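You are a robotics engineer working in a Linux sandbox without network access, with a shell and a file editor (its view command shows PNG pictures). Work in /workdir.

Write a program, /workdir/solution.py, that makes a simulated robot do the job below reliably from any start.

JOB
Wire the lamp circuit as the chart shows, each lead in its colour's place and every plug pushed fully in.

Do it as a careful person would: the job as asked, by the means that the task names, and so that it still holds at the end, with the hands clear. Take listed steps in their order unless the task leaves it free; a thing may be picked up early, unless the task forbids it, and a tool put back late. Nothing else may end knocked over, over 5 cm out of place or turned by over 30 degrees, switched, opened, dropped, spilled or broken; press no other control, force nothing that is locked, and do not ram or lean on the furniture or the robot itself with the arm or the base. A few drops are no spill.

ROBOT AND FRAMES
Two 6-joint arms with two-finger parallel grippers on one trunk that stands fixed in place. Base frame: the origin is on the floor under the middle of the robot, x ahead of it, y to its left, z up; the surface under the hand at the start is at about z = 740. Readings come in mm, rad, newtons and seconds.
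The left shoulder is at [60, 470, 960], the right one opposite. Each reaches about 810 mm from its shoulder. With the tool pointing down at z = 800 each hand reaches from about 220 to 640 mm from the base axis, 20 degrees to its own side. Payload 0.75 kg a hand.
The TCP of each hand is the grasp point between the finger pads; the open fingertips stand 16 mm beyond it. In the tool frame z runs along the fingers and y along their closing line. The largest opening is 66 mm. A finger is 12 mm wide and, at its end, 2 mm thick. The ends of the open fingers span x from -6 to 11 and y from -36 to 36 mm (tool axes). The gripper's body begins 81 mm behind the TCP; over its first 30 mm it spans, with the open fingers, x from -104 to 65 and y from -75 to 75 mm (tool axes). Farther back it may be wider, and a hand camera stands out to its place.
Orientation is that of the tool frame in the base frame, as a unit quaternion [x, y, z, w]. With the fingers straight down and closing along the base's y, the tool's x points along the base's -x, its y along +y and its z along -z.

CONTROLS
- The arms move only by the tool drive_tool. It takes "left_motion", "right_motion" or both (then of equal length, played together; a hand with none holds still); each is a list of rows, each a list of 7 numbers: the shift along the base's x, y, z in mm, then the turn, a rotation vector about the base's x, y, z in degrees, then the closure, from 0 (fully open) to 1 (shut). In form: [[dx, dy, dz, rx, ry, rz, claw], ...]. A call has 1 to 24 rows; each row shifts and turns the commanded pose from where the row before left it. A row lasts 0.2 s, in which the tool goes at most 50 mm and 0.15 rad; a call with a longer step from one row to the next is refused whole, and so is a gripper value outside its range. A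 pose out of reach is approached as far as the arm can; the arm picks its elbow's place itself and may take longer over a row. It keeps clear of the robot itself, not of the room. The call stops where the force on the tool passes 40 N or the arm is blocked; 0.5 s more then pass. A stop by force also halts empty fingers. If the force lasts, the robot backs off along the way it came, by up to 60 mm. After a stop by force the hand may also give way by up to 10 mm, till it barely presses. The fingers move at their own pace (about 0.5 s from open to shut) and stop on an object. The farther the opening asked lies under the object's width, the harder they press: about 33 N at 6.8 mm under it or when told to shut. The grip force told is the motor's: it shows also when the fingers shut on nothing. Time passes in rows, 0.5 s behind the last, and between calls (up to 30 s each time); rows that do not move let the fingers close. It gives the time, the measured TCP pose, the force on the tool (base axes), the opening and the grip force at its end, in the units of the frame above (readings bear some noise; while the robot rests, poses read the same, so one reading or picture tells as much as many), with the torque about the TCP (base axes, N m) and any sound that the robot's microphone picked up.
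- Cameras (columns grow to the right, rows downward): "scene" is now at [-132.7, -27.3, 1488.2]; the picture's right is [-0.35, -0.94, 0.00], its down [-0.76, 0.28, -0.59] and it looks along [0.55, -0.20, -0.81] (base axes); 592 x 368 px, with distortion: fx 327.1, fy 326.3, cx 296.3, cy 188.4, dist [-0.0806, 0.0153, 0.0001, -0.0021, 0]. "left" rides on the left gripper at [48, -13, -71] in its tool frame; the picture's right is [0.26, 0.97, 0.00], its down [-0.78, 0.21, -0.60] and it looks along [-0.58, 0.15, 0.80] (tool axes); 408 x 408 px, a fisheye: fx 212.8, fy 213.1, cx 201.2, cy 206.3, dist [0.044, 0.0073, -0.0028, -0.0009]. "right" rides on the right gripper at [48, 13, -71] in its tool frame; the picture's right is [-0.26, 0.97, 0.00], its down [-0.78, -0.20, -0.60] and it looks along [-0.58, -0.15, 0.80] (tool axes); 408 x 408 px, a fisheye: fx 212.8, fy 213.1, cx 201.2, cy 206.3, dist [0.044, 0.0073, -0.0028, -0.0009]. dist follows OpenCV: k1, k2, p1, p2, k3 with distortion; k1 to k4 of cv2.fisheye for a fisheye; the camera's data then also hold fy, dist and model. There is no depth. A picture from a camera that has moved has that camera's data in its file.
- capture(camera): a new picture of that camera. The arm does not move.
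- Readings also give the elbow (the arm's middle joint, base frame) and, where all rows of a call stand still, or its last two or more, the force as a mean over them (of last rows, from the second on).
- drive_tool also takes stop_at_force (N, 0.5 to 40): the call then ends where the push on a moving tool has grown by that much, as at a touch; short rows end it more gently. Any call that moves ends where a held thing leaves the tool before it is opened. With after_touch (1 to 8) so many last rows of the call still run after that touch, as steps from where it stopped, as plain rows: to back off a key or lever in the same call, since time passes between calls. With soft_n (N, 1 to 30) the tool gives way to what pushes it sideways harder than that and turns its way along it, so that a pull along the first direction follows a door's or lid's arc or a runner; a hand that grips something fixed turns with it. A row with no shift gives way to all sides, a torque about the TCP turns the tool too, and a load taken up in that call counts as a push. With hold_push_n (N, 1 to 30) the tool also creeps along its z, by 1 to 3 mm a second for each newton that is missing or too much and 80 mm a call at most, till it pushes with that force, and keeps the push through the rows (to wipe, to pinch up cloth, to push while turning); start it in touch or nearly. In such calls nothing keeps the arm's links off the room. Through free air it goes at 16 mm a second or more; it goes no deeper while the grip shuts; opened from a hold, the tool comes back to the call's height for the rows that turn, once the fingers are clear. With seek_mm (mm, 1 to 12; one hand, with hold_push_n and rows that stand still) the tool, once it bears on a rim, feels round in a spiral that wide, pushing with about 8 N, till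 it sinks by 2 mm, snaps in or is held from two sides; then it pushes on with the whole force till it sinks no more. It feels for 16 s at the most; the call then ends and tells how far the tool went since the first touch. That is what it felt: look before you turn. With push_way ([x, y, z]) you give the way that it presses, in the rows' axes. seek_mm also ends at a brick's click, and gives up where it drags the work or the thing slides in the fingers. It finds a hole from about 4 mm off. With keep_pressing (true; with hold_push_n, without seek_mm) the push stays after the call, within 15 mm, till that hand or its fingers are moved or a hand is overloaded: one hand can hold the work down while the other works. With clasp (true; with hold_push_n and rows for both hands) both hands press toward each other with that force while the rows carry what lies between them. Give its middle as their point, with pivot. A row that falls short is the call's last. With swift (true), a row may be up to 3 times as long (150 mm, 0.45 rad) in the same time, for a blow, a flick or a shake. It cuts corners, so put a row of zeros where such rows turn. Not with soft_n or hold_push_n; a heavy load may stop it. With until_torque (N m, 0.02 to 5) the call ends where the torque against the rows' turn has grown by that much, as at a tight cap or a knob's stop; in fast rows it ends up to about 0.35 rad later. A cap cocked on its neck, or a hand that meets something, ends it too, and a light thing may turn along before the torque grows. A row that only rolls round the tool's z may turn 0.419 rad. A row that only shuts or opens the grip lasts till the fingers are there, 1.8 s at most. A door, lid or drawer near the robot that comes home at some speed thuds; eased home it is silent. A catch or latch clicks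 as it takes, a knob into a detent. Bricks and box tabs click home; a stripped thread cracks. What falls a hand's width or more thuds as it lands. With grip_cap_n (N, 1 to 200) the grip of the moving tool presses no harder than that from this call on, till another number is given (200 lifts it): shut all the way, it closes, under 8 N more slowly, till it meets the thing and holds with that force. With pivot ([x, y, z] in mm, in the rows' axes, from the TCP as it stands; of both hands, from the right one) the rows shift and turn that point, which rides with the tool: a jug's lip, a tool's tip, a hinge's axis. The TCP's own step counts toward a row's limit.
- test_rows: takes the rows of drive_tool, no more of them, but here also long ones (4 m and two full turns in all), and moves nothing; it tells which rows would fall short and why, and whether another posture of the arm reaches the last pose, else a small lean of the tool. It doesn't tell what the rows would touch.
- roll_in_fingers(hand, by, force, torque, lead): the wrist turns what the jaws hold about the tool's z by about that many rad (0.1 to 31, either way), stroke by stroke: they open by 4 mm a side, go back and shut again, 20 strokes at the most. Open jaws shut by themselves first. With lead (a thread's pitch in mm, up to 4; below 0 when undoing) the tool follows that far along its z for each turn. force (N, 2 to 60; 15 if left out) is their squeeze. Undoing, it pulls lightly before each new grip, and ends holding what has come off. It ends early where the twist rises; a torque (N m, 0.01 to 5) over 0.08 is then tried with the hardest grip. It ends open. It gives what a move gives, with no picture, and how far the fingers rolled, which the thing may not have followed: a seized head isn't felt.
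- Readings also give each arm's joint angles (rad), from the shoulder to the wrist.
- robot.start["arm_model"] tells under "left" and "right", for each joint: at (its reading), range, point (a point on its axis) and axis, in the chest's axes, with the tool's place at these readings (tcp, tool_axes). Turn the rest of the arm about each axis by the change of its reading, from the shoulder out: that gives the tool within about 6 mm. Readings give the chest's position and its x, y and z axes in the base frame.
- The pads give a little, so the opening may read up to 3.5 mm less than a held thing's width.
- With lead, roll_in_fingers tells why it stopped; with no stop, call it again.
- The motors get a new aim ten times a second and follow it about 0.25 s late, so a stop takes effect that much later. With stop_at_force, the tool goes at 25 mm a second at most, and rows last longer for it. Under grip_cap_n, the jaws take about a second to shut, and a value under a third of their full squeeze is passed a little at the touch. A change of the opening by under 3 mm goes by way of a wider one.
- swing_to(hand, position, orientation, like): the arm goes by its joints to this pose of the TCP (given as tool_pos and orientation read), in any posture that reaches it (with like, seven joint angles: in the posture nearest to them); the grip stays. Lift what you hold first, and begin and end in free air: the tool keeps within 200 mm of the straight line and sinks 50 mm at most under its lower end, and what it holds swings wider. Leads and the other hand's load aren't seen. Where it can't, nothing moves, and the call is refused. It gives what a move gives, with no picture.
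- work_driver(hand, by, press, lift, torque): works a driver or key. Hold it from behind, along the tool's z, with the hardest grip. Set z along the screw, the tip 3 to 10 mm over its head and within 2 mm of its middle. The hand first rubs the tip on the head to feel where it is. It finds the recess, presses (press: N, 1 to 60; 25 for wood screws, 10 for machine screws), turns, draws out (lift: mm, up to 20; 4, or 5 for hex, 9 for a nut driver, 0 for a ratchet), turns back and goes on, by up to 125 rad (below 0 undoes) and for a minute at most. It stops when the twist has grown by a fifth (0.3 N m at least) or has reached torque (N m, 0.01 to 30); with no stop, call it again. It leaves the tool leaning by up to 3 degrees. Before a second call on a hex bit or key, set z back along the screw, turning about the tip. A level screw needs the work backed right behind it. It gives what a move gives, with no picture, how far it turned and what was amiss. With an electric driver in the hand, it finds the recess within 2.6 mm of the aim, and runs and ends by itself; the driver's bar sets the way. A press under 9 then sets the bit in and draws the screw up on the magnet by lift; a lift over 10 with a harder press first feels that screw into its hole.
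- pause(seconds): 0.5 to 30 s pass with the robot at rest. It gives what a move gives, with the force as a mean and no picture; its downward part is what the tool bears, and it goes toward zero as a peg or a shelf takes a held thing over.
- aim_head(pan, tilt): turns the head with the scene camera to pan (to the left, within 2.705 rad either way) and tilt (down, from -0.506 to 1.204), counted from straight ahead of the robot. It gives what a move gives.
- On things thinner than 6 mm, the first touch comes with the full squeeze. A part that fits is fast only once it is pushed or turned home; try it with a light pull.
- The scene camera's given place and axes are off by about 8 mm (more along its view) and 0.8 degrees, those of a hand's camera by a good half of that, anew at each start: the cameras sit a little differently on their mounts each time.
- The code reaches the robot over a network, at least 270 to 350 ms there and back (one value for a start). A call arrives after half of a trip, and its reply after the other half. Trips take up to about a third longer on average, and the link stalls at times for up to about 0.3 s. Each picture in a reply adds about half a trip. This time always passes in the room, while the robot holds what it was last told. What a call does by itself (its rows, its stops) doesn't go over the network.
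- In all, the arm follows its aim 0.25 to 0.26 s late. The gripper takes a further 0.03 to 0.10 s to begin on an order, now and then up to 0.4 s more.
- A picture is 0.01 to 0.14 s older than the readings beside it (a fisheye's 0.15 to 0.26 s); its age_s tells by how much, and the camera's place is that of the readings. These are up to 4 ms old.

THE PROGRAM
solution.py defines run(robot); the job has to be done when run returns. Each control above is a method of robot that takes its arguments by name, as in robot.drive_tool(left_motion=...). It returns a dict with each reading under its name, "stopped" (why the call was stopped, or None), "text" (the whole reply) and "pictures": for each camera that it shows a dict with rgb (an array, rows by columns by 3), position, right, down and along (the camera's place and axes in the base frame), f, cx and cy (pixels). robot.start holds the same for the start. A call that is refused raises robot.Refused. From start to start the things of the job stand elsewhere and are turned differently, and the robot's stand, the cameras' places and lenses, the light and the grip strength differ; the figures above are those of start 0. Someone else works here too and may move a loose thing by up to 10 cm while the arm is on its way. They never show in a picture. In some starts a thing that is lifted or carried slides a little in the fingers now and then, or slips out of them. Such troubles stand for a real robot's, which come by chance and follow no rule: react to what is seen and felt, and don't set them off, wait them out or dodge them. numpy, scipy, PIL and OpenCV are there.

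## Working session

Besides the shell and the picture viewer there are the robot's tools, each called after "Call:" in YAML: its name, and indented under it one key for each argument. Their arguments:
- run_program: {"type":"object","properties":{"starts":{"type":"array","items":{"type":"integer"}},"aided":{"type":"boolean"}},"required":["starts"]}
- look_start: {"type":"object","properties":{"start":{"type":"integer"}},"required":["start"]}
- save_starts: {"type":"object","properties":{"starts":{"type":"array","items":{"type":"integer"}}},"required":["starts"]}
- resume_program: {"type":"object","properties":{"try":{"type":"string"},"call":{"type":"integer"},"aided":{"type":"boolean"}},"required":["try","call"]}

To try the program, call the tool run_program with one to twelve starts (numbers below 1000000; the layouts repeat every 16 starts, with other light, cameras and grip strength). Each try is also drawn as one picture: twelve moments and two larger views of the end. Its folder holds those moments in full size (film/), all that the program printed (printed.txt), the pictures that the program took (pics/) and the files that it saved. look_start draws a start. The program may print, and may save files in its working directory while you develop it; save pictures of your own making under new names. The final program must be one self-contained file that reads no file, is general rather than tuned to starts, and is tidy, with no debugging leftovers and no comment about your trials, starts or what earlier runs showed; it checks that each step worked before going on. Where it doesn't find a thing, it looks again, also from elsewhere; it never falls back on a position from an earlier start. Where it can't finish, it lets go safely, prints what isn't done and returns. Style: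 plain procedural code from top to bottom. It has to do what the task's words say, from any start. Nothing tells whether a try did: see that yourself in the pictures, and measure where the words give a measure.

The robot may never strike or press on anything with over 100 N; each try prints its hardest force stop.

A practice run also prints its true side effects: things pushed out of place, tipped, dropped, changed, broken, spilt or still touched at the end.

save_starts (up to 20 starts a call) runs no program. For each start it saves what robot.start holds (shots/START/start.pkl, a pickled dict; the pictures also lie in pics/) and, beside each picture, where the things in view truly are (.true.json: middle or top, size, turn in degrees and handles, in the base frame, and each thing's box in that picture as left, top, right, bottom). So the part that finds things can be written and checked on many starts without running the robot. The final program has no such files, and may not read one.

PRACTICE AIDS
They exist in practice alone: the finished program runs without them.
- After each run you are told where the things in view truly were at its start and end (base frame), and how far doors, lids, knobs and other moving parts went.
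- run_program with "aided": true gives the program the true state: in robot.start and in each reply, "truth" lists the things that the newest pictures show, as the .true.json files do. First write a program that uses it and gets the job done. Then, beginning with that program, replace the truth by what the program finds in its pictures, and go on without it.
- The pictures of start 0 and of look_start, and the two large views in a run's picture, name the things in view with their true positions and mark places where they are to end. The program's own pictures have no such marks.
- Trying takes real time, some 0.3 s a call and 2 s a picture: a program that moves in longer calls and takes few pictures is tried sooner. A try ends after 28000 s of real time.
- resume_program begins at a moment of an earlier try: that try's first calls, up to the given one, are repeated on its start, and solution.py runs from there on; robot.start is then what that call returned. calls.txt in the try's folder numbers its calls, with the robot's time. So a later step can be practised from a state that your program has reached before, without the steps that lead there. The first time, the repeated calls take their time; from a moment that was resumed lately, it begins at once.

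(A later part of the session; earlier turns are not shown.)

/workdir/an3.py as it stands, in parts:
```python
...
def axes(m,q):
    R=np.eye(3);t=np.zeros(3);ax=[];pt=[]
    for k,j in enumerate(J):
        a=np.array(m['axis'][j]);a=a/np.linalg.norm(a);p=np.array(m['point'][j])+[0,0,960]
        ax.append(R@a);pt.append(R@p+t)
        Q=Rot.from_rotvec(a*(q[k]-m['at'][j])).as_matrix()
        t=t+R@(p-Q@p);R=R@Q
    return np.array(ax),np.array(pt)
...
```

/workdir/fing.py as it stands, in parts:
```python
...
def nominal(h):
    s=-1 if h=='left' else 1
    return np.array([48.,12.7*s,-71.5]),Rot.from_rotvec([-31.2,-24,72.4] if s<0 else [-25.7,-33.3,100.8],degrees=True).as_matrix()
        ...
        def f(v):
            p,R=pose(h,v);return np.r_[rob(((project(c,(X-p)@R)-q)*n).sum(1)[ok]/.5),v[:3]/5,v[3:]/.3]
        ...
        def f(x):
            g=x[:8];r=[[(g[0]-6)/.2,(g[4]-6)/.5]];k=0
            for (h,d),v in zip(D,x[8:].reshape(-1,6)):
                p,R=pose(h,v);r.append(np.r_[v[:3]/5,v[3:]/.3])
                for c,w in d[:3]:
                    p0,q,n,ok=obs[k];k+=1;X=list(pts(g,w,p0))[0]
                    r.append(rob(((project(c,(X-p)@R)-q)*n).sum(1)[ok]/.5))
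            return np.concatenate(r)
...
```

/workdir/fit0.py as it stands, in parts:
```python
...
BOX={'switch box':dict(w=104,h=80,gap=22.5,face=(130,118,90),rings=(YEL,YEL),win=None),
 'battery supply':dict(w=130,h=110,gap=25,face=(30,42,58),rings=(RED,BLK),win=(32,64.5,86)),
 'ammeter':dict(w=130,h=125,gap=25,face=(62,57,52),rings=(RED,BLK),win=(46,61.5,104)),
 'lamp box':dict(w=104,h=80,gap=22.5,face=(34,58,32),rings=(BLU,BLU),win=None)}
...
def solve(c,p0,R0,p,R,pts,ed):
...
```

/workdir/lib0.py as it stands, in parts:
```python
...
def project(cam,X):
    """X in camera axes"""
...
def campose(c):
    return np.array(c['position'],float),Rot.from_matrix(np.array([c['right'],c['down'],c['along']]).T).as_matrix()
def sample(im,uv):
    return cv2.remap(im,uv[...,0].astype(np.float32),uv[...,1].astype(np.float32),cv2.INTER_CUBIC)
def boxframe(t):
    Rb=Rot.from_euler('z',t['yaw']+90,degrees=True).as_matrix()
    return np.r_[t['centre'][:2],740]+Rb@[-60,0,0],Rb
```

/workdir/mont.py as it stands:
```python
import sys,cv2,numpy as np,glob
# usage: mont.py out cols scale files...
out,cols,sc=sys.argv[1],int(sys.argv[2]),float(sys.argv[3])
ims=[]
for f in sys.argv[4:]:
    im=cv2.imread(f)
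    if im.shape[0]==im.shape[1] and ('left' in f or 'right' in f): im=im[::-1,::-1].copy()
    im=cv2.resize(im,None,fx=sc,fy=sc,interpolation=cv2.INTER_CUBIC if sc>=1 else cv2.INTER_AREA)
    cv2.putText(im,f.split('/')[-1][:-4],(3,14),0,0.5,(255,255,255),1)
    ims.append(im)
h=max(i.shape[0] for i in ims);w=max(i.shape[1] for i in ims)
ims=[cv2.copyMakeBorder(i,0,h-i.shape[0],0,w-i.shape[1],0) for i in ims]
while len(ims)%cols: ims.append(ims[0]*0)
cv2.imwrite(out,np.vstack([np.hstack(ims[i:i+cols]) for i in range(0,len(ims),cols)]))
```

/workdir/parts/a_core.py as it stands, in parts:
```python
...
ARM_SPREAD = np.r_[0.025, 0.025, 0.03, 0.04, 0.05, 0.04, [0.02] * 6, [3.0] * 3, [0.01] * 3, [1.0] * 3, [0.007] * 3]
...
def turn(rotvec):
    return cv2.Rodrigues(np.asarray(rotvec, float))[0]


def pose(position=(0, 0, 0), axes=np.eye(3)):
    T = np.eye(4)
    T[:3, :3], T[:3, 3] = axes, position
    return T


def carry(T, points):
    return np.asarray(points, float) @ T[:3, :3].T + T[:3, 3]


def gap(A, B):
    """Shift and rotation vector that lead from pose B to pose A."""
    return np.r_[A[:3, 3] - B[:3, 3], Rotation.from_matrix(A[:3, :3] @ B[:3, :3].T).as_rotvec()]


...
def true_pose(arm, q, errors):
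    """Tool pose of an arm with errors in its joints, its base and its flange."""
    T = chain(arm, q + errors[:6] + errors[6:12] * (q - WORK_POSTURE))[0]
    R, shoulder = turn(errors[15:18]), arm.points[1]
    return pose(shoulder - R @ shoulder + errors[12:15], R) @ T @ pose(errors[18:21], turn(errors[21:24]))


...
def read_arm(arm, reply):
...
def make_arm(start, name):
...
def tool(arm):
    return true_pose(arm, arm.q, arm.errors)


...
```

```bash
cd /workdir && python3 mont.py tmp/a.png 4 1 $(for s in 1 14 7; do ls runs/012_start$s/pics/0{07,10}_left.png; ls -r runs/012_start$s/pics/0{16,19}_right.png; done); python3 mont.py tmp/b.png 4 0.7 runs/012_start*/pics/005_scene.png
```

```text
ls: cannot access 'runs/012_start14/pics/019_right.png': No such file or directory
```

View /workdir/tmp/a.png

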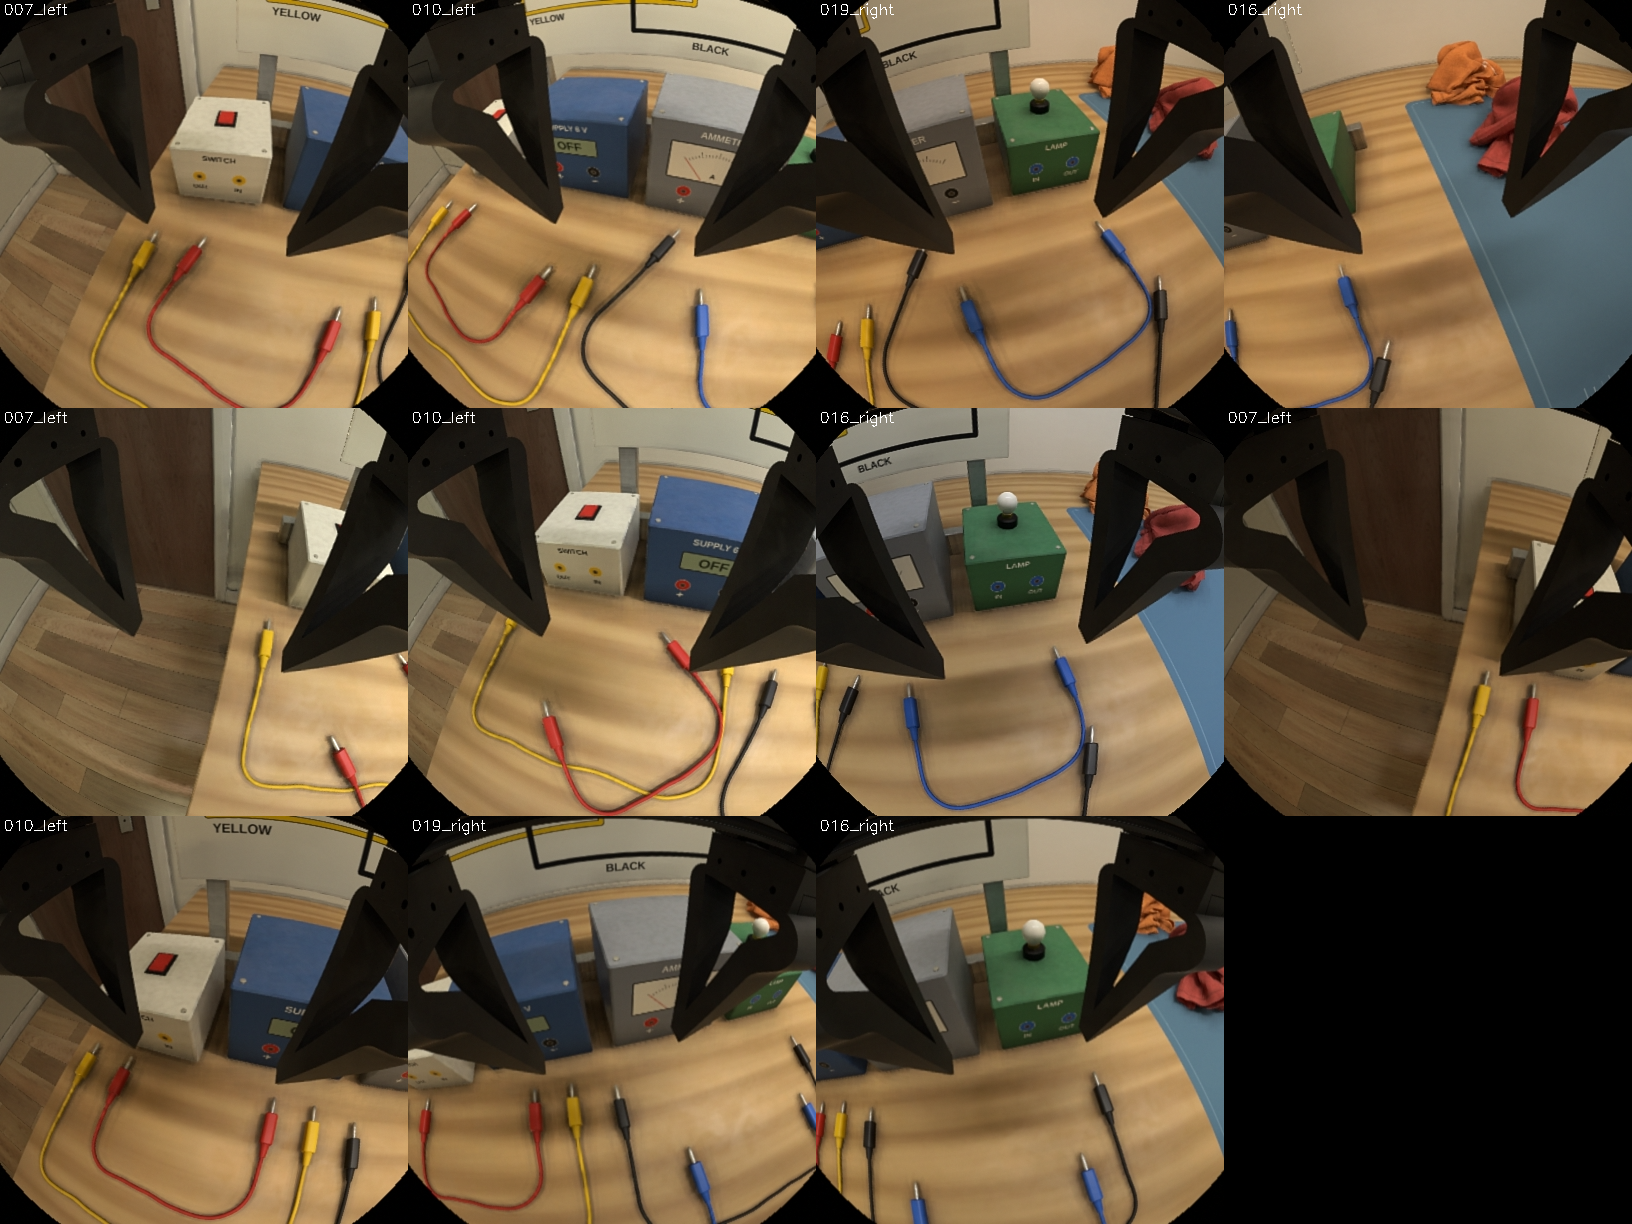

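View /workdir/tmp/b.png

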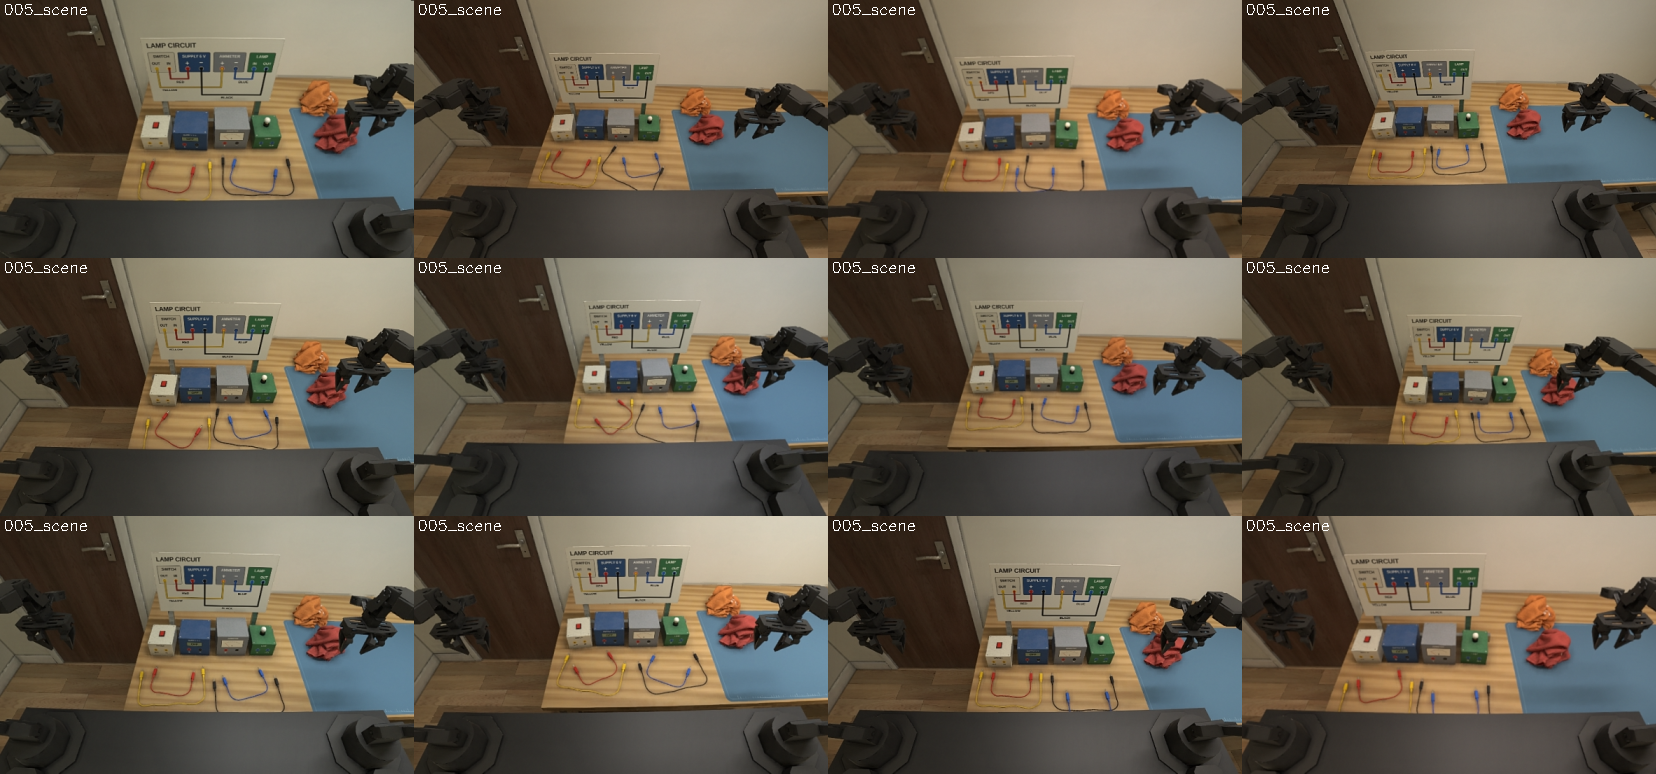

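```bash
cd /workdir && cat > devlib.py <<'EOF'
import pickle,numpy as np,cv2,glob,json
np.set_printoptions(precision=2,suppress=True,linewidth=220)
def load(run):
    L,N=pickle.load(open(run+'/log.pkl','rb'))
    for k,kw,r in L:
        if isinstance(r,dict) and r.get('pictures'):
            for c in r['pictures'].values():c['rgb']=cv2.imdecode(c['rgb'],1)
    return L,N
def truth(st):
    out=[]
    for f in('scene','left','right'):
        for t in json.load(open(f'shots/{st%16}/pics/000_{f}.true.json'))['things']:
            if not any(o['name']==t['name'] and np.linalg.norm(np.subtract(o['centre'],t['centre']))<5 for o in out):out.append(t)
    return out
EOF
python3 - <<'EOF'
from devlib import *
from lib0 import *
import fit0
A={}
for run in sorted(glob.glob('runs/012_*')):
    L,N=load(run);r=[r for k,kw,r in L if k=='capture'][0];c=r['pictures']['scene'];p,R=campose(c);im=np.log(c['rgb'].astype(np.float32)+10)
    g=lambda X:np.median(sample(im,project(c,(X-p)@R)[None])[0],0)
    rs=np.random.default_rng(0).uniform(-1,1,(200,3))
    wood=g(rs*[70,200,0]+[350,0,740]);A.setdefault('wood',[]).append(wood)
    for t in r['truth']:
        if t['name'] in fit0.BOX:
            b=fit0.BOX[t['name']];o,Rb=boxframe(t)
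            A.setdefault(t['name']+' top',[]).append(g(o+(rs*[45,40,0]+[60,0,b['h']])@Rb.T)-wood)
            A.setdefault(t['name']+' face',[]).append(g(o+(rs*[0,40,20]+[0,0,35])@Rb.T)-wood)
    for k,kw,r in L:
        if k=='capture' and kw['camera']!='scene':
            c=r['pictures'][kw['camera']];im=np.log(c['rgb'].astype(np.float32)+10)
            A.setdefault('hwood',[]).append(np.median(im[30:130,120:290].reshape(-1,3),0))
for k,v in A.items():print(k,np.median(v,0),np.std(v,0),np.std(v-np.mean(v,1)[:,None],0))
EOF
```

```text
wood [5.18 4.97 4.58] [0.04 0.03 0.04] [0.02 0.01 0.02]
lamp box top [-0.72 -0.13 -0.09] [0.03 0.03 0.03] [0.01 0.   0.01]
lamp box face [-1.18 -0.63 -0.72] [0.34 0.16 0.2 ] [0.1  0.07 0.03]
switch box top [0.09 0.26 0.49] [0.05 0.06 0.06] [0.01 0.   0.01]
switch box face [-0.34 -0.25 -0.14] [0.12 0.14 0.14] [0.02 0.01 0.02]
hwood [5.08 4.85 4.47] [0.12 0.11 0.14] [0.06 0.02 0.06]
battery supply top [-0.95 -0.5   0.15] [0.03 0.03 0.02] [0. 0. 0.]
battery supply face [-1.34 -1.03 -0.5 ] [0.08 0.07 0.08] [0.05 0.03 0.03]
ammeter top [-0.14  0.08  0.44] [0.01 0.02 0.03] [0.01 0.   0.01]
ammeter face [-0.69 -0.56 -0.32] [0.22 0.17 0.1 ] [0.06 0.01 0.07]
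```

```bash
cd /workdir && cat > parts/b_see.py <<'EOF'


def project(camera, points):
    """Pixels of points given in the camera's axes."""
    x, y, z = np.moveaxis(points, -1, 0)
    k = camera["dist"]
    if camera["model"] == "fisheye":
        r = np.hypot(x, y) + 1e-9
        t = np.arctan2(r, z)
        s = t * np.polyval([k[3], k[2], k[1], k[0], 1], t * t) / r
        u, v = x * s, y * s
    else:
        a, b = x / z, y / z
        r2 = a * a + b * b
        s = np.polyval([k[4], k[1], k[0], 1], r2)
        u = a * s + 2 * k[2] * a * b + k[3] * (r2 + 2 * a * a)
        v = b * s + k[2] * (r2 + 2 * b * b) + 2 * k[3] * a * b
    return np.stack([camera["f"] * u + camera["cx"], camera["fy"] * v + camera["cy"]], -1)


def pixels(camera, eye, points):
    return project(camera, (points - eye[:3, 3]) @ eye[:3, :3])


def sample(image, uv):
    uv = uv.astype(np.float32)
    return cv2.remap(image, uv[..., 0], uv[..., 1], cv2.INTER_LINEAR)


def snap(w, name):
    camera = dict(w.robot.capture(camera=name)["pictures"][name])
    camera["image"] = camera["rgb"].astype(np.float32)
    camera["log"] = np.log(camera["image"] + 10)
    return camera


def table_grid(xs, ys, z):
    x, y = np.meshgrid(xs, ys, indexing="ij")
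    return np.stack([x, y, np.full(x.shape, z)], -1)


def find_boxes(camera):
    """Middles of the boxes, from the colours of their lids in a scene picture; None if one is missing."""
    eye = pose(camera["position"], np.transpose([camera["right"], camera["down"], camera["along"]]))
    table = sample(camera["log"], pixels(camera, eye, table_grid(np.arange(280, 420, 5), np.arange(-200, 200, 5), TABLE)))
    wood = np.median(table, (0, 1))
    middles = []
    for box in BOXES:
        grid = table_grid(np.arange(300, 780, 2), np.arange(-600, 600, 2), TABLE + box.height)
        d = sample(camera["log"], pixels(camera, eye, grid)) - wood - np.float32(box.lid)
        light = d.mean(2, keepdims=True)
        like = np.exp(-((d - light) ** 2).sum(2) / 0.1 ** 2 - (light[..., 0] / 0.22) ** 2)
        across = box.width // 2 | 1
        inner, outer = cv2.blur(like, (across, 61)), cv2.blur(like, (across + 16, 77))
        score = 2 * inner - outer * (across + 16) * 77 / (across * 61)
        best = np.unravel_index(score.argmax(), score.shape)
        if score[best] < 0.3:
            return None
        middles.append(grid[best][:2])
    return np.array(middles)


def finger_point(width, side, depth, front, outer):
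    """A point on one of a finger's long edges, so far behind its end, in the tool frame."""
    x = -(2.1 + 0.354 * depth) if front else 7.5 + 0.197 * depth
    y = 1.59 + 0.435 * depth if outer else 0.09 + 0.092 * depth
    return np.array([x, side * (width / 2 + y), 16 - depth])


def finger_outline(width, mount):
    """Points on the fingers' outline, its direction there, and points inside it."""
    points, ways, insides = [], [], []
    for side in (1, -1):
        edges = [((2, False, True), (22, False, True), 14)]
        if side * mount[1, 3] < width / 2:
            edges += [((2, True, False), (32, True, False), 14), ((0, True, False), (0, False, False), 5)]
        else:
            edges += [((2, False, False), (22, False, False), 14)]
        for a, b, n in edges:
            a, b = finger_point(width, side, *a), finger_point(width, side, *b)
            points += list(np.linspace(a, b, n))
            ways += [(b - a) / np.linalg.norm(b - a)] * n
            insides += [[1.8, side * (width / 2 + 2.5), 6]] * n
    return np.array(points), np.array(ways), np.array(insides)


def outline_pixels(camera, eye, outline):
    """Pixels of an outline and its outward normals there."""
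    points, ways, insides = outline
    uv = pixels(camera, eye, points)
    normals = (pixels(camera, eye, points + ways) - uv)[:, ::-1] * [-1, 1]
    normals /= np.linalg.norm(normals, axis=1)[:, None]
    return uv, normals * np.sign(((uv - pixels(camera, eye, insides)) * normals).sum(1))[:, None]


def trace_edges(image, uv, normals, reach, least):
    """The steepest rise of the image along each normal, and whether it is a clear one."""
    along = np.arange(-reach - 2, reach + 2.01, 0.25)
    profile = sample(image, uv[:, None] + along[None, :, None] * normals[:, None])
    slope = gaussian_filter1d(profile, 3, axis=1, order=1) * 4
    i, j = np.arange(len(uv)), slope[:, 8:-8].argmax(1) + 8
    a, b, c = slope[i, j - 1], slope[i, j], slope[i, j + 1]
    clear = (b >= a) & (b >= c) & (b > least)
    shift = along[j] + 0.125 * (a - c) / np.minimum(a - 2 * b + c, -1e-6)
    return uv + normals * (shift * clear)[:, None], clear


def robust(e):
    return np.sign(e) * np.sqrt(np.log1p(e * e))


def fit_mount(nominal, views):
    """The hand camera's true place on the tool, from the fingers in (picture, opening) views; None if unsure."""
    def mount(v):
        return pose(nominal[:3, 3] + v[:3], turn(v[3:]) @ nominal[:3, :3])

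    span = np.arange(-12, 12.1, 0.8)
    shifts = np.stack(np.meshgrid(span, span, np.arange(-16, 16.1, 2)), -1).reshape(-1, 3) @ nominal[:3, :3].T
    camera, width = views[0]
    outline = finger_outline(width, nominal)
    normals = outline_pixels(camera, nominal, outline)[1]
    smooth = cv2.GaussianBlur(camera["log"].mean(2), (0, 0), 1.5)
    slopes = np.dstack([cv2.Sobel(smooth, -1, 1, 0), cv2.Sobel(smooth, -1, 0, 1)]) / 8
    rise = (sample(slopes, pixels(camera, nominal, outline[0] - shifts[:, None])) * normals).sum(2)
    v = np.r_[shifts[np.minimum(rise, 0.15).mean(1).argmax()], 0, 0, 0]
    for reach in (4, 3, 2):
        found = []
        for camera, width in views:
            outline = finger_outline(width, mount(v))
            uv, normals = outline_pixels(camera, mount(v), outline)
            edge, clear = trace_edges(camera["image"].mean(2), uv, normals, reach, 6)
            found.append((camera, outline[0][clear], edge[clear], normals[clear], clear.mean()))

        def misfit(v):
            return np.concatenate([((pixels(c, mount(v), p) - e) * n).sum(1) for c, p, e, n, _ in found])

        v = least_squares(lambda v: np.r_[robust(misfit(v) / 0.5), v[:3] / 6, v[3:] / 0.006], v, x_scale="jac").x
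    sure = min(f[4] for f in found) > 0.6 and np.median(np.abs(misfit(v))) < 0.4
    return mount(v) if sure else None


def cover(mask, camera, eye, corners):
    """Blank what a convex body with these corners hides."""
    corners = np.asarray(corners, float)
    lines = corners[:, None, None] + np.linspace(0, 1, 7)[:, None] * (corners[None] - corners[:, None])[:, :, None]
    for line in pixels(camera, eye, lines):
        hull = cv2.convexHull(np.round(line.reshape(-1, 2) * 8).astype(np.int32))
        cv2.fillConvexPoly(mask, hull, 0, shift=3)


def free_view(camera, mount, width):
    """1 where the hand camera sees past the gripper."""
    rows, columns = camera["image"].shape[:2]
    mask = np.zeros((rows, columns), np.uint8)
    cv2.circle(mask, (int(camera["cx"]), int(camera["cy"])), 232, 1, -1)
    for side in (1, -1):
        for depths, bulge in (((0, 45), 0), ((45, 70), 45), ((70, 95), 60)):
            corners = [finger_point(width, side, d, front, outer) + np.array([0, side, 0]) * bulge * outer * (d > 45)
                       for d in depths for front in (True, False) for outer in (True, False)]
            cover(mask, camera, mount, corners)
    mask[rows - 25:] = 0
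    return cv2.erode(mask, np.ones((5, 5), np.uint8), borderValue=0).astype(np.float32)
EOF
cat > parts/a0_const.py <<'EOF'

TABLE = 740.0
SOCKET_HEIGHT = 42.0
RED, BLACK, YELLOW, BLUE = (125, 25, 15), (22, 19, 15), (150, 110, 12), (30, 55, 105)
BOXES = [
    SimpleNamespace(name="switch", width=104, height=80, pitch=45, rings=(YELLOW, YELLOW), face=(130, 118, 90),
                    lid=(0.09, 0.26, 0.49)),
    SimpleNamespace(name="supply", width=130, height=110, pitch=50, rings=(RED, BLACK), face=(30, 42, 58),
                    lid=(-0.95, -0.5, 0.15)),
    SimpleNamespace(name="ammeter", width=130, height=125, pitch=50, rings=(RED, BLACK), face=(62, 57, 52),
                    lid=(-0.14, 0.08, 0.44)),
    SimpleNamespace(name="lamp", width=104, height=80, pitch=45, rings=(BLUE, BLUE), face=(34, 58, 32),
                    lid=(-0.72, -0.13, -0.09))]
EOF
cat parts/a_core.py parts/a0_const.py parts/b_see.py > sol.py
cat >> devlib.py <<'EOF'
def prep(c):
    c['image']=c['rgb'].astype(np.float32);c['log']=np.log(c['image']+10);return c
def grid(ims,cols,f='tmp/a.png'):
    h=max(i.shape[0] for i in ims);w=max(i.shape[1] for i in ims)
    ims=[cv2.copyMakeBorder(i,0,h-i.shape[0],0,w-i.shape[1],0) for i in ims]
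    while len(ims)%cols: ims.append(ims[0]*0)
    cv2.imwrite(f,np.vstack([np.hstack(ims[i:i+cols]) for i in range(0,len(ims),cols)])[:,:,::-1])
EOF
cat > an6.py <<'EOF'
from devlib import *
from sol import *
import fing,time
for run in sorted(glob.glob('runs/012_*')):
    L,N=load(run);st=int(run.split('start')[1]);T={t['name']:t for t in truth(st)};T.update({t['name']:t for k,kw,r in L for t in r.get('truth',[])})
    c=prep([r for k,kw,r in L if k=='capture'][0]['pictures']['scene'])
    b=find_boxes(c);print(st,None if b is None else (b-[T[n]['centre'][:2] for n in('switch box','battery supply','ammeter','lamp box')]).astype(int).tolist())
ims=[]
for st in(5,8,15):
    L=pickle.load(open(f'runs/007_start{st}/log.pkl','rb'))
    for h in('left','right'):
        V=[(prep(L[i][2]['pictures'][h]),L[i-1][2][h+'_gripper_width']) for i in range(len(L)) if L[i][0]=='fing' and h in L[i][2].get('pictures',{})]
        nom=pose(*fing.nominal(h));t=time.time();m=fit_mount(nom,[V[0],V[2]]);m2=fit_mount(nom,[V[0],V[1]])
        print(st,h,gap(m,nom)*[1,1,1,57,57,57],gap(m2,nom)*[1,1,1,57,57,57],time.time()-t)
        for c,w in(V[0],V[3]):
            im=c['rgb'].copy();mask=free_view(c,m,w);im[(cv2.morphologyEx(mask,cv2.MORPH_GRADIENT,np.ones((2,2)))>0)]=(0,255,0);ims.append(np.clip(im[::-1,::-1]*1.4,0,255).astype(np.uint8))
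grid(ims,4)
EOF
python3 an6.py
```

```text
0 [[4, 11], [3, 9], [4, 6], [4, 6]]
1 [[-6, -3], [-12, -1], [-9, 0], [-12, 1]]
11 [[-13, 0], [-14, 3], [-9, 4], [-8, 8]]
12 [[11, 7], [10, 3], [17, 3], [18, -1]]
13 [[18, -2], [14, -1], [16, -4], [16, -4]]
14 [[32, -11], [32, -13], [38, -17], [38, -22]]
2 [[-12, 6], [-18, 9], [-12, 12], [-10, 16]]
3 [[10, 19], [6, 15], [11, 13], [10, 12]]
4 [[11, 3], [6, 1], [6, -1], [4, 2]]
6 [[7, -2], [6, -1], [13, -2], [16, -2]]
7 [[-1, 4], [-4, 7], [0, 6], [0, 8]]
9 [[20, -9], [16, -11], [17, -9], [17, -10]]
5 left [ 2.57  1.52 -6.68 -0.11 -0.02 -0.4 ] [ 2.6   1.61 -6.73 -0.06 -0.03 -0.38] 1.444148063659668
5 right [-5.01  1.58  8.57  0.06  0.07 -0.75] [-5.02  1.83  8.53  0.15  0.07 -0.67] 0.7031803131103516
8 left [ 0.57  3.08 -1.28 -0.4   0.31  0.29] [ 0.59  2.87 -1.33 -0.47  0.33  0.21] 0.7091169357299805
8 right [-0.53 -0.54 -3.36  0.37  0.35  0.32] [-0.51 -0.75 -3.21  0.28  0.3   0.27] 0.9169225692749023
15 left [ 0.89 -7.82 -7.37 -0.09  0.05 -0.24] [ 0.87 -7.25 -7.63  0.15  0.17 -0.05] 0.7436990737915039
15 right [-6.17 -3.45  4.06  0.03 -0.45  0.08] [-6.28 -3.39  4.24  0.1  -0.42  0.07] 0.5249266624450684
```

View /workdir/tmp/a.png

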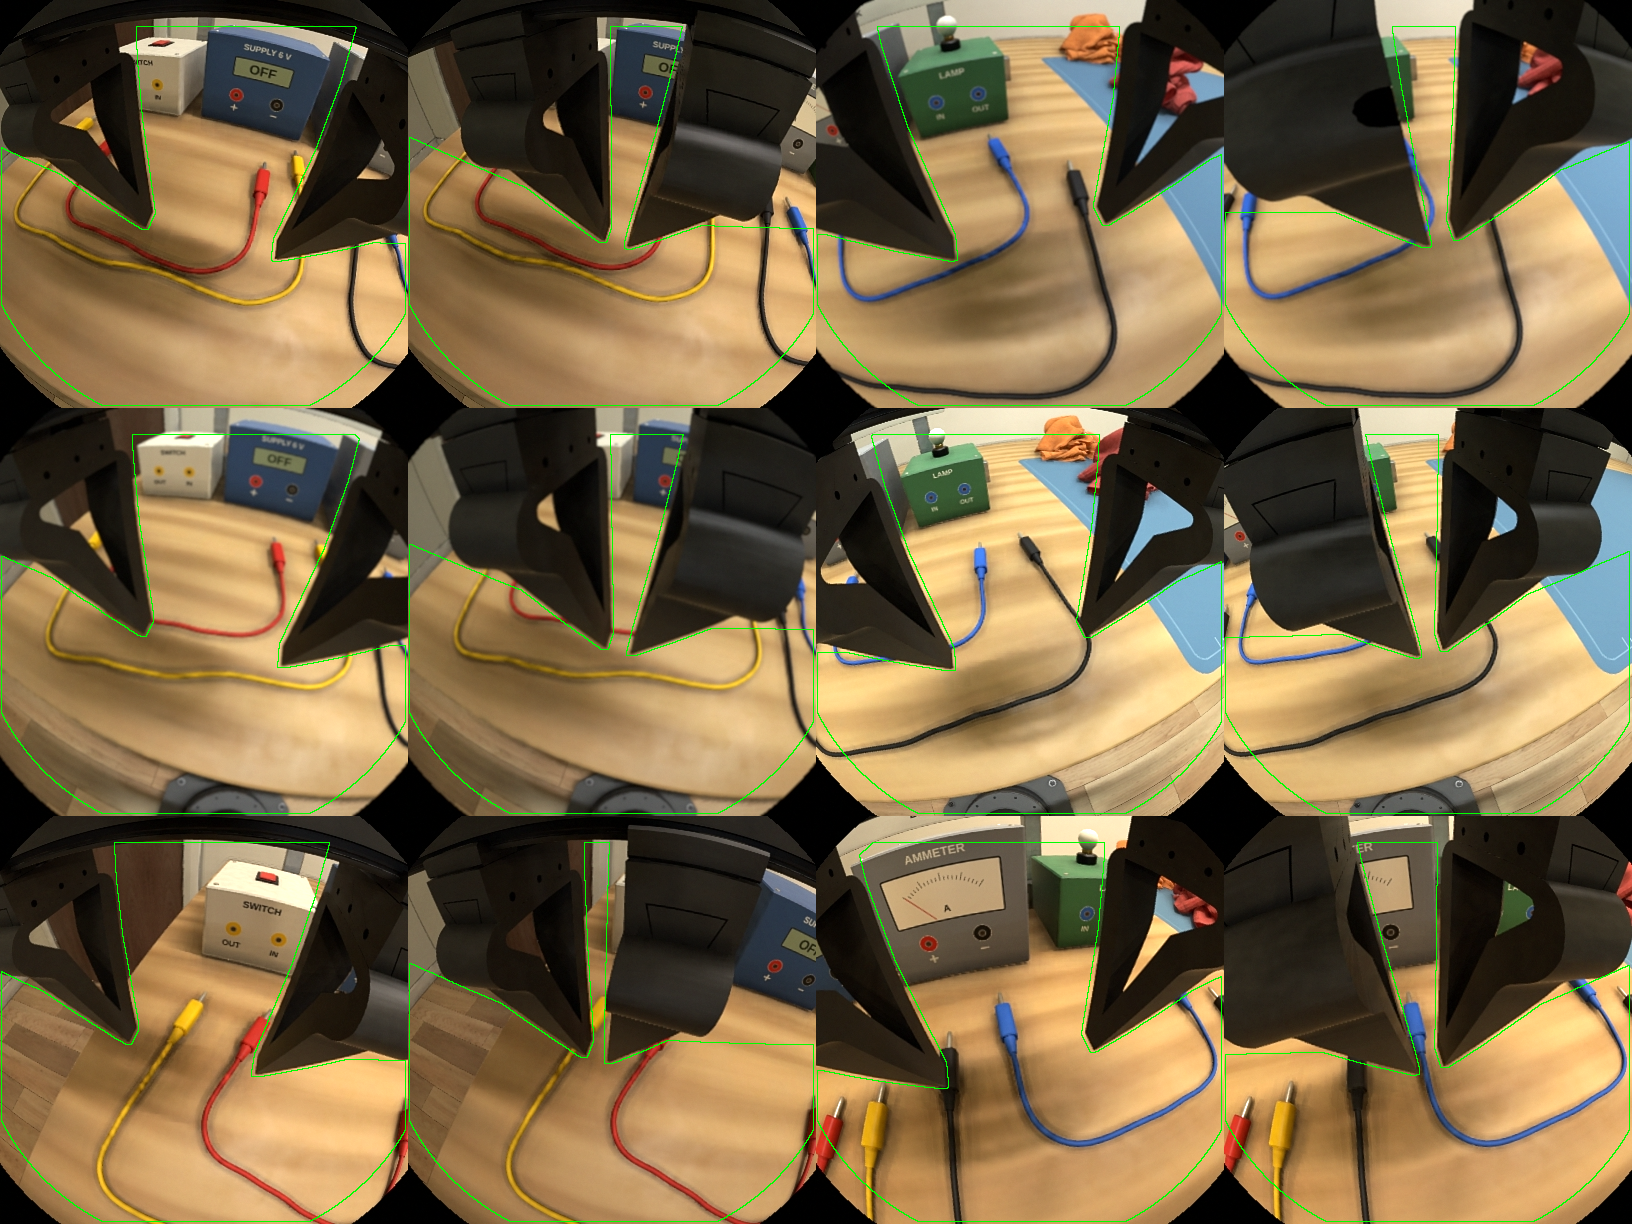

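```bash
cd /workdir && sed -i 's/else 0.09 + 0.092 \* depth$/else min(0.09 + 0.092 * depth, 4.0)/' parts/b_see.py && cat > parts/c_ring.py <<'EOF'


def socket_pose(state, socket):
    """Frame of socket (box, 0 for left or 1 for right): at its mouth, x into the box."""
    box, right = socket
    x, y, yaw = state[48 + 3 * box:51 + 3 * box]
    R = turn([0, 0, yaw])
    return pose(R @ [-BOX_DEPTH / 2, (0.5 - right) * BOXES[box].pitch, SOCKET_HEIGHT] + [x, y, TABLE], R)


def start_estimate(w, middles):
    """One Kalman state for both arms' errors and the boxes' places."""
    w.state = np.r_[np.zeros(48), np.c_[middles, np.zeros(4)].ravel()]
    w.spread = np.diag(np.r_[ARM_SPREAD, ARM_SPREAD, [5, 5, 0.06] * 4] ** 2)
    w.spread[48:, 48:] += np.kron(np.ones((4, 4)), np.diag([20.0, 14.0, 0.0]) ** 2)
    for first, arm in zip((0, 24), w.arms):
        arm.part = slice(first, first + 24)
        arm.errors = w.state[arm.part]
        arm.errors[:6] = JOINT_DROOP
        arm.seen_at = arm.q


def loosen_box(w, box, shift, yaw):
    part = slice(48 + 3 * box, 51 + 3 * box)
    w.spread[part, part] += np.diag([shift, shift, yaw]) ** 2


def ring_template(face, colour, scale, blur):
    n = 2 * int(10.5 * scale) + 1
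    span = (np.arange(4 * n) - (4 * n - 1) / 2) / 4 / scale
    zone = np.searchsorted(RING_RADII, np.hypot(*np.meshgrid(span, span)))
    fine = np.float32([(30, 22, 15), (85, 75, 60), colour, (125, 115, 95), face])[zone]
    return cv2.GaussianBlur(cv2.resize(fine, (n, n), interpolation=cv2.INTER_AREA), (0, 0), blur * scale)


def masked_match(image, weight, template):
    """Normalised correlation over the weighted pixels, and the share of the template that they cover."""
    def slide(a, b):
        return cv2.matchTemplate(np.ascontiguousarray(a, np.float32), np.ascontiguousarray(b, np.float32), cv2.TM_CCORR)

    span = np.linspace(-1, 1, len(template))
    disc = np.float32(np.hypot(*np.meshgrid(span, span)) <= 1.05)
    count = slide(weight, disc) + 1e-3
    both, first, second = 0, 0, 0
    for a, b in zip(np.moveaxis(image - image.mean((0, 1)), 2, 0), np.moveaxis(template - template.mean((0, 1)), 2, 0)):
        sum_a, sum_b = slide(weight * a, disc), slide(weight, disc * b)
        both += slide(weight * a, disc * b) - sum_a * sum_b / count
        first += slide(weight * a * a, disc) - sum_a ** 2 / count
        second += slide(weight, disc * b * b) - sum_b ** 2 / count
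    return both / np.sqrt(np.maximum(first * second, 1e4)), count / disc.sum()


def find_ring(camera, eye, mask, frame, socket, reach):
    """Pixel of a socket's ring within reach (mm) of the frame, with the match's quality; None if not there."""
    box = BOXES[socket[0]]
    scale, least = (1.5, 0.9) if reach > 12 else (3, 0.3 if reach < 5 else 0.6)
    span = np.arange(-int((12 + reach) * scale), int((12 + reach) * scale) + 1) / scale
    y, z = np.meshgrid(span, span)
    uv = pixels(camera, eye, carry(frame, np.stack([0 * y, y, z], -1)))
    patch, weight = sample(camera["image"], uv), sample(mask, uv)
    blur = 0.9 * np.linalg.norm(frame[:3, 3] - eye[:3, 3]) / camera["f"]
    best = None
    for size in (0.8, 0.9, 1, 1.1, 1.22) if reach > 12 else (1,):
        template = ring_template(box.face, box.rings[socket[1]], scale * size, blur)
        score, share = masked_match(patch, weight, template)
        i, j = np.unravel_index(np.where(share > least, score, -1)[1:-1, 1:-1].argmax(), np.subtract(score.shape, 2))
        around = score[i:i + 3, j:j + 3]
        if around[1, 1] < around.max() or share[i + 1, j + 1] <= least or around[1, 1] < (best[1] if best else 0.75):
            continue
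        slope = np.array([around[1, 2] - around[1, 0], around[2, 1] - around[0, 1]]) / 2
        twist = (around[2, 2] + around[0, 0] - around[0, 2] - around[2, 0]) / 4
        bend = np.array([[around[1] @ [1, -2, 1], twist], [twist, around[:, 1] @ [1, -2, 1]]])
        spot = span[np.array([j, i]) + 1 + len(template) // 2] - np.clip(np.linalg.solve(bend, slope), -1, 1) / scale
        best = pixels(camera, eye, carry(frame, np.r_[0, spot])), around[1, 1], share[i + 1, j + 1]
    return best


def sight_model(w, arm, camera, socket):
    """Where the estimate puts a socket in the picture, and how that changes with the state."""
    def predict(state):
        return pixels(camera, true_pose(arm, arm.q, state[arm.part]) @ arm.mount, socket_pose(state, socket)[:3, 3])

    uv, slopes = predict(w.state), np.zeros((2, len(w.state)))
    for i in np.r_[arm.part, 48 + 3 * socket[0]:51 + 3 * socket[0]]:
        slopes[:, i] = (predict(w.state + 1e-4 * (np.arange(len(w.state)) == i)) - uv) / 1e-4
    return uv, slopes


def sight_sockets(w, arm, camera, mask, sockets):
    """Correct the estimate by the rings in a hand's picture; gives the sockets that were seen."""
    joints = np.arange(arm.part.start, arm.part.start + 6)
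    w.spread[joints, joints] += (0.0004 + 0.004 * np.minimum(np.abs(arm.q - arm.seen_at), 0.3)) ** 2
    arm.seen_at = arm.q
    seen = []
    for socket in sorted(sockets, key=lambda s: BOXES[s[0]].rings[s[1]] != RED):
        eye, frame = tool(arm) @ arm.mount, socket_pose(w.state, socket)
        ray = frame[:3, 3] - eye[:3, 3]
        distance = np.linalg.norm(ray)
        if distance > 300 or ray @ frame[:3, 0] < 0.55 * distance or ray @ eye[:3, 2] < 0.5 * distance:
            continue
        uv, slopes = sight_model(w, arm, camera, socket)
        doubt = slopes @ w.spread @ slopes.T
        reach = 2 + 3.5 * np.sqrt(np.linalg.eigvalsh(doubt)[1]) * distance / camera["f"]
        box = BOXES[socket[0]]
        if reach > 30 and box.rings[socket[1]] != RED:
            continue
        ring = find_ring(camera, eye, mask, frame, socket, min(reach, 75))
        if ring is None:
            continue
        noise = np.eye(2) * ((0.2 + 1.5 * max(0, 0.92 - ring[1])) / ring[2] + 0.01 * reach) ** 2
        if (ring[0] - uv) @ np.linalg.solve(doubt + noise + np.eye(2) * 0.25, ring[0] - uv) > 20:
            continue
        before = w.state.copy()
        for _ in range(3 if reach > 8 else 1):
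            uv, slopes = sight_model(w, arm, camera, socket)
            gain = w.spread @ slopes.T @ np.linalg.inv(slopes @ w.spread @ slopes.T + noise)
            w.state[:] = before + gain @ (ring[0] - uv + slopes @ (w.state - before))
        w.spread -= gain @ slopes @ w.spread
        seen.append(socket)
    return seen
EOF
cat >> parts/a0_const.py <<'EOF'
BOX_DEPTH = 120.0
RING_RADII = [2.2, 3.0, 7.7, 8.2]
SOCKETS = [(box, right) for box in range(4) for right in (0, 1)]
JOINT_DROOP = [0, -0.012, 0.02, 0, -0.03, 0]
EOF
cat parts/a_core.py parts/a0_const.py parts/b_see.py parts/c_ring.py > sol.py
cat > an7.py <<'EOF'
from devlib import *
import sol
from sol import *
import fing,time,sys
NM=('switch box','battery supply','ammeter','lamp box')
prof={}
fr=sol.find_ring
def spy(camera,eye,mask,frame,socket,reach):
    r=fr(camera,eye,mask,frame,socket,reach)
    if r:
        out.append('%d%d r%.0f s%.2f/%.1f e%.1f'%(*socket,reach,r[1],r[2],np.linalg.norm(r[0]-pixels(camera,eye,frame[:3,3]))))
        if r[2]>.98 and reach<6 and np.linalg.norm(frame[:3,3]-eye[:3,3])<190:
            span=np.arange(-12,12.01,.25);y,z=np.meshgrid(span,span);uv=pixels(camera,eye,carry(frame,np.stack([0*y,y,z],-1)))+r[0]-pixels(camera,eye,frame[:3,3])
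            prof.setdefault(socket,[]).append(sample(camera['image'],uv))
    return r
sol.find_ring=spy
for st in(5,8,15):
    L=pickle.load(open(f'runs/007_start{st}/log.pkl','rb'));S=L[0][2];T={t['name']:t for t in truth(st)}
    w=SimpleNamespace(arms=[make_arm(S,n) for n in('left','right')]);start_estimate(w,find_boxes(prep(L[-1][2]['pictures']['scene'])))
    for arm in w.arms:
        h=arm.name
        V=[(prep(L[i][2]['pictures'][h]),L[i-1][2][h+'_gripper_width']) for i in range(len(L)) if L[i][0]=='fing' and h in L[i][2].get('pictures',{})]
        arm.mount=fit_mount(pose(*fing.nominal(h)),[V[0],V[2]])
        for i in range(len(L)):
            if L[i][0]=='view' and h in L[i][2].get('pictures',{}):
                read_arm(arm,L[i-1][2]);c=prep(L[i][2]['pictures'][h]);out=[];t=time.time()
                seen=sight_sockets(w,arm,c,free_view(c,arm.mount,arm.width),SOCKETS)
                if st==5:print(h,len(seen),' | '.join(out),'%.2fs'%(time.time()-t))
    print(st,(w.state[48:].reshape(4,3)*[1,1,57.3]-[T[n]['centre'][:2]+[T[n]['yaw']+90] for n in NM]).round(1).tolist(),np.sqrt(np.diag(w.spread))[48:51])
grid([cv2.resize(np.clip(np.mean(prof[k],0)*1.6,0,255).astype(np.uint8),None,fx=3,fy=3) for k in sorted(prof)],4)
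span=np.arange(-12,12.01,.25);r=np.hypot(*np.meshgrid(span,span))
for k in sorted(prof):
    m=np.mean(prof[k],0);print(k,len(prof[k]),[m[abs(r-a)<.2].mean(0).round().astype(int).tolist() for a in(0,1.5,2.5,3,3.5,4,5.5,7,7.5,8,8.5,9,10.5)])
EOF
python3 an7.py
```

```text
left 2 20 r75 s0.87/1.0 e6.1 | 21 r17 s0.97/1.0 e3.8 0.53s
left 2 10 r35 s0.95/1.0 e6.0 | 11 r11 s0.89/1.0 e1.5 0.40s
left 3 10 r14 s0.93/1.0 e2.2 | 20 r12 s0.85/1.0 e2.5 | 11 r6 s0.90/1.0 e0.6 0.51s
left 4 10 r13 s0.95/1.0 e2.1 | 20 r12 s0.88/1.0 e0.6 | 00 r27 s0.93/1.0 e5.0 | 01 r8 s0.94/1.0 e1.0 0.79s
left 2 10 r10 s0.91/1.0 e2.1 | 01 r6 s0.95/1.0 e0.8 0.46s
left 3 10 r6 s0.95/1.0 e1.1 | 01 r4 s0.94/1.0 e0.6 | 11 r4 s0.89/1.0 e0.7 0.65s
left 3 10 r7 s0.92/1.0 e1.1 | 00 r5 s0.93/1.0 e1.0 | 01 r3 s0.96/1.0 e0.2 0.60s
left 3 10 r9 s0.95/1.0 e1.9 | 01 r4 s0.95/0.7 e0.3 | 11 r4 s0.90/1.0 e0.5 0.55s
left 2 10 r7 s0.92/1.0 e1.5 | 11 r3 s0.89/1.0 e0.4 0.72s
left 2 10 r7 s0.93/1.0 e0.8 | 11 r4 s0.91/1.0 e0.2 0.61s
left 2 10 r8 s0.94/1.0 e1.3 | 11 r4 s0.85/1.0 e0.2 0.63s
left 3 00 r6 s0.92/1.0 e0.2 | 01 r4 s0.94/0.7 e0.1 | 11 r4 s0.86/1.0 e0.5 0.81s
left 2 00 r7 s0.94/1.0 e1.1 | 01 r3 s0.95/1.0 e0.2 0.51s
right 3 20 r75 s0.90/1.0 e5.1 | 21 r14 s0.98/1.0 e2.5 | 30 r28 s0.92/1.0 e12.2 0.71s
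right 3 20 r21 s0.89/1.0 e1.7 | 11 r16 s0.95/1.0 e0.9 | 21 r5 s0.98/0.8 e0.7 0.66s
right 1 31 r29 s0.96/1.0 e2.6 0.27s
right 3 20 r14 s0.90/1.0 e6.7 | 21 r5 s0.99/0.3 e1.7 | 30 r6 s0.81/1.0 e3.2 0.42s
right 3 10 r10 s0.96/1.0 e1.6 | 20 r5 s0.88/1.0 e0.8 | 11 r3 s0.96/1.0 e0.7 0.58s
right 2 30 r9 s0.92/1.0 e2.2 | 31 r6 s0.90/1.0 e1.7 0.42s
right 3 21 r9 s0.98/1.0 e1.6 | 30 r4 s0.94/1.0 e0.5 | 31 r3 s0.97/0.3 e0.5 0.40s
right 2 30 r5 s0.93/1.0 e0.5 | 31 r3 s0.93/1.0 e0.2 0.49s
right 2 30 r7 s0.92/1.0 e1.0 | 31 r3 s0.93/1.0 e0.2 0.42s
right 2 30 r6 s0.93/1.0 e0.5 | 31 r3 s0.93/1.0 e0.2 0.49s
right 3 21 r7 s0.98/1.0 e1.0 | 30 r4 s0.93/1.0 e0.5 | 31 r3 s0.91/1.0 e0.1 0.55s
right 3 10 r10 s0.95/0.9 e1.0 | 20 r5 s0.91/1.0 e0.5 | 21 r4 s0.98/1.0 e1.2 0.48s
right 2 30 r7 s0.94/1.0 e0.4 | 31 r3 s0.93/1.0 e0.1 0.51s
5 [[14.1, 2.3, -0.0], [14.2, -3.2, -0.8], [12.0, -7.9, -0.4], [9.5, -12.3, -0.7]] [3.5  3.93 0.01]
8 [[6.5, 8.2, 1.6], [9.5, 3.8, 0.4], [8.8, -0.7, 0.4], [8.1, -5.4, -0.1]] [3.53 4.13 0.01]
15 [[7.5, 9.8, 0.7], [9.0, 4.2, 0.3], [10.0, -1.2, -0.0], [14.3, 2.4, 8.0]] [3.46 4.09 0.02]
(0, 1) 1 [[37, 25, 6], [58, 43, 16], [85, 64, 24], [99, 74, 26], [109, 81, 25], [116, 86, 23], [124, 92, 21], [125, 98, 42], [126, 101, 53], [126, 104, 63], [125, 106, 72], [124, 107, 78], [121, 108, 86]]
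(1, 0) 1 [[38, 22, 12], [58, 32, 22], [81, 39, 30], [92, 40, 31], [99, 38, 29], [104, 35, 25], [107, 26, 17], [105, 43, 37], [101, 50, 47], [93, 54, 54], [83, 55, 57], [69, 52, 58], [38, 42, 54]]
(1, 1) 8 [[31, 19, 8], [39, 28, 17], [54, 44, 34], [53, 44, 34], [43, 36, 27], [31, 25, 17], [19, 13, 7], [31, 27, 21], [44, 41, 36], [54, 52, 49], [52, 52, 52], [44, 46, 49], [31, 38, 45]]
(2, 0) 2 [[27, 18, 6], [40, 24, 13], [69, 38, 27], [83, 40, 29], [91, 36, 25], [93, 28, 17], [97, 17, 7], [94, 32, 20], [95, 45, 33], [94, 56, 44], [87, 61, 49], [77, 60, 49], [64, 57, 47]]
(2, 1) 3 [[32, 23, 11], [38, 28, 16], [55, 46, 35], [55, 47, 37], [44, 36, 27], [30, 23, 15], [18, 13, 6], [29, 22, 13], [49, 41, 30], [69, 61, 49], [78, 69, 57], [76, 67, 54], [68, 60, 49]]
(3, 0) 2 [[20, 15, 9], [32, 29, 28], [41, 43, 51], [41, 47, 60], [38, 47, 66], [33, 45, 68], [24, 41, 69], [37, 52, 68], [42, 57, 66], [45, 59, 60], [43, 58, 52], [38, 54, 42], [29, 47, 27]]
(3, 1) 2 [[28, 22, 13], [37, 33, 30], [47, 49, 55], [47, 52, 65], [42, 51, 70], [36, 48, 72], [25, 44, 73], [39, 55, 72], [47, 63, 72], [51, 66, 67], [48, 64, 57], [41, 58, 45], [32, 51, 29]]
```

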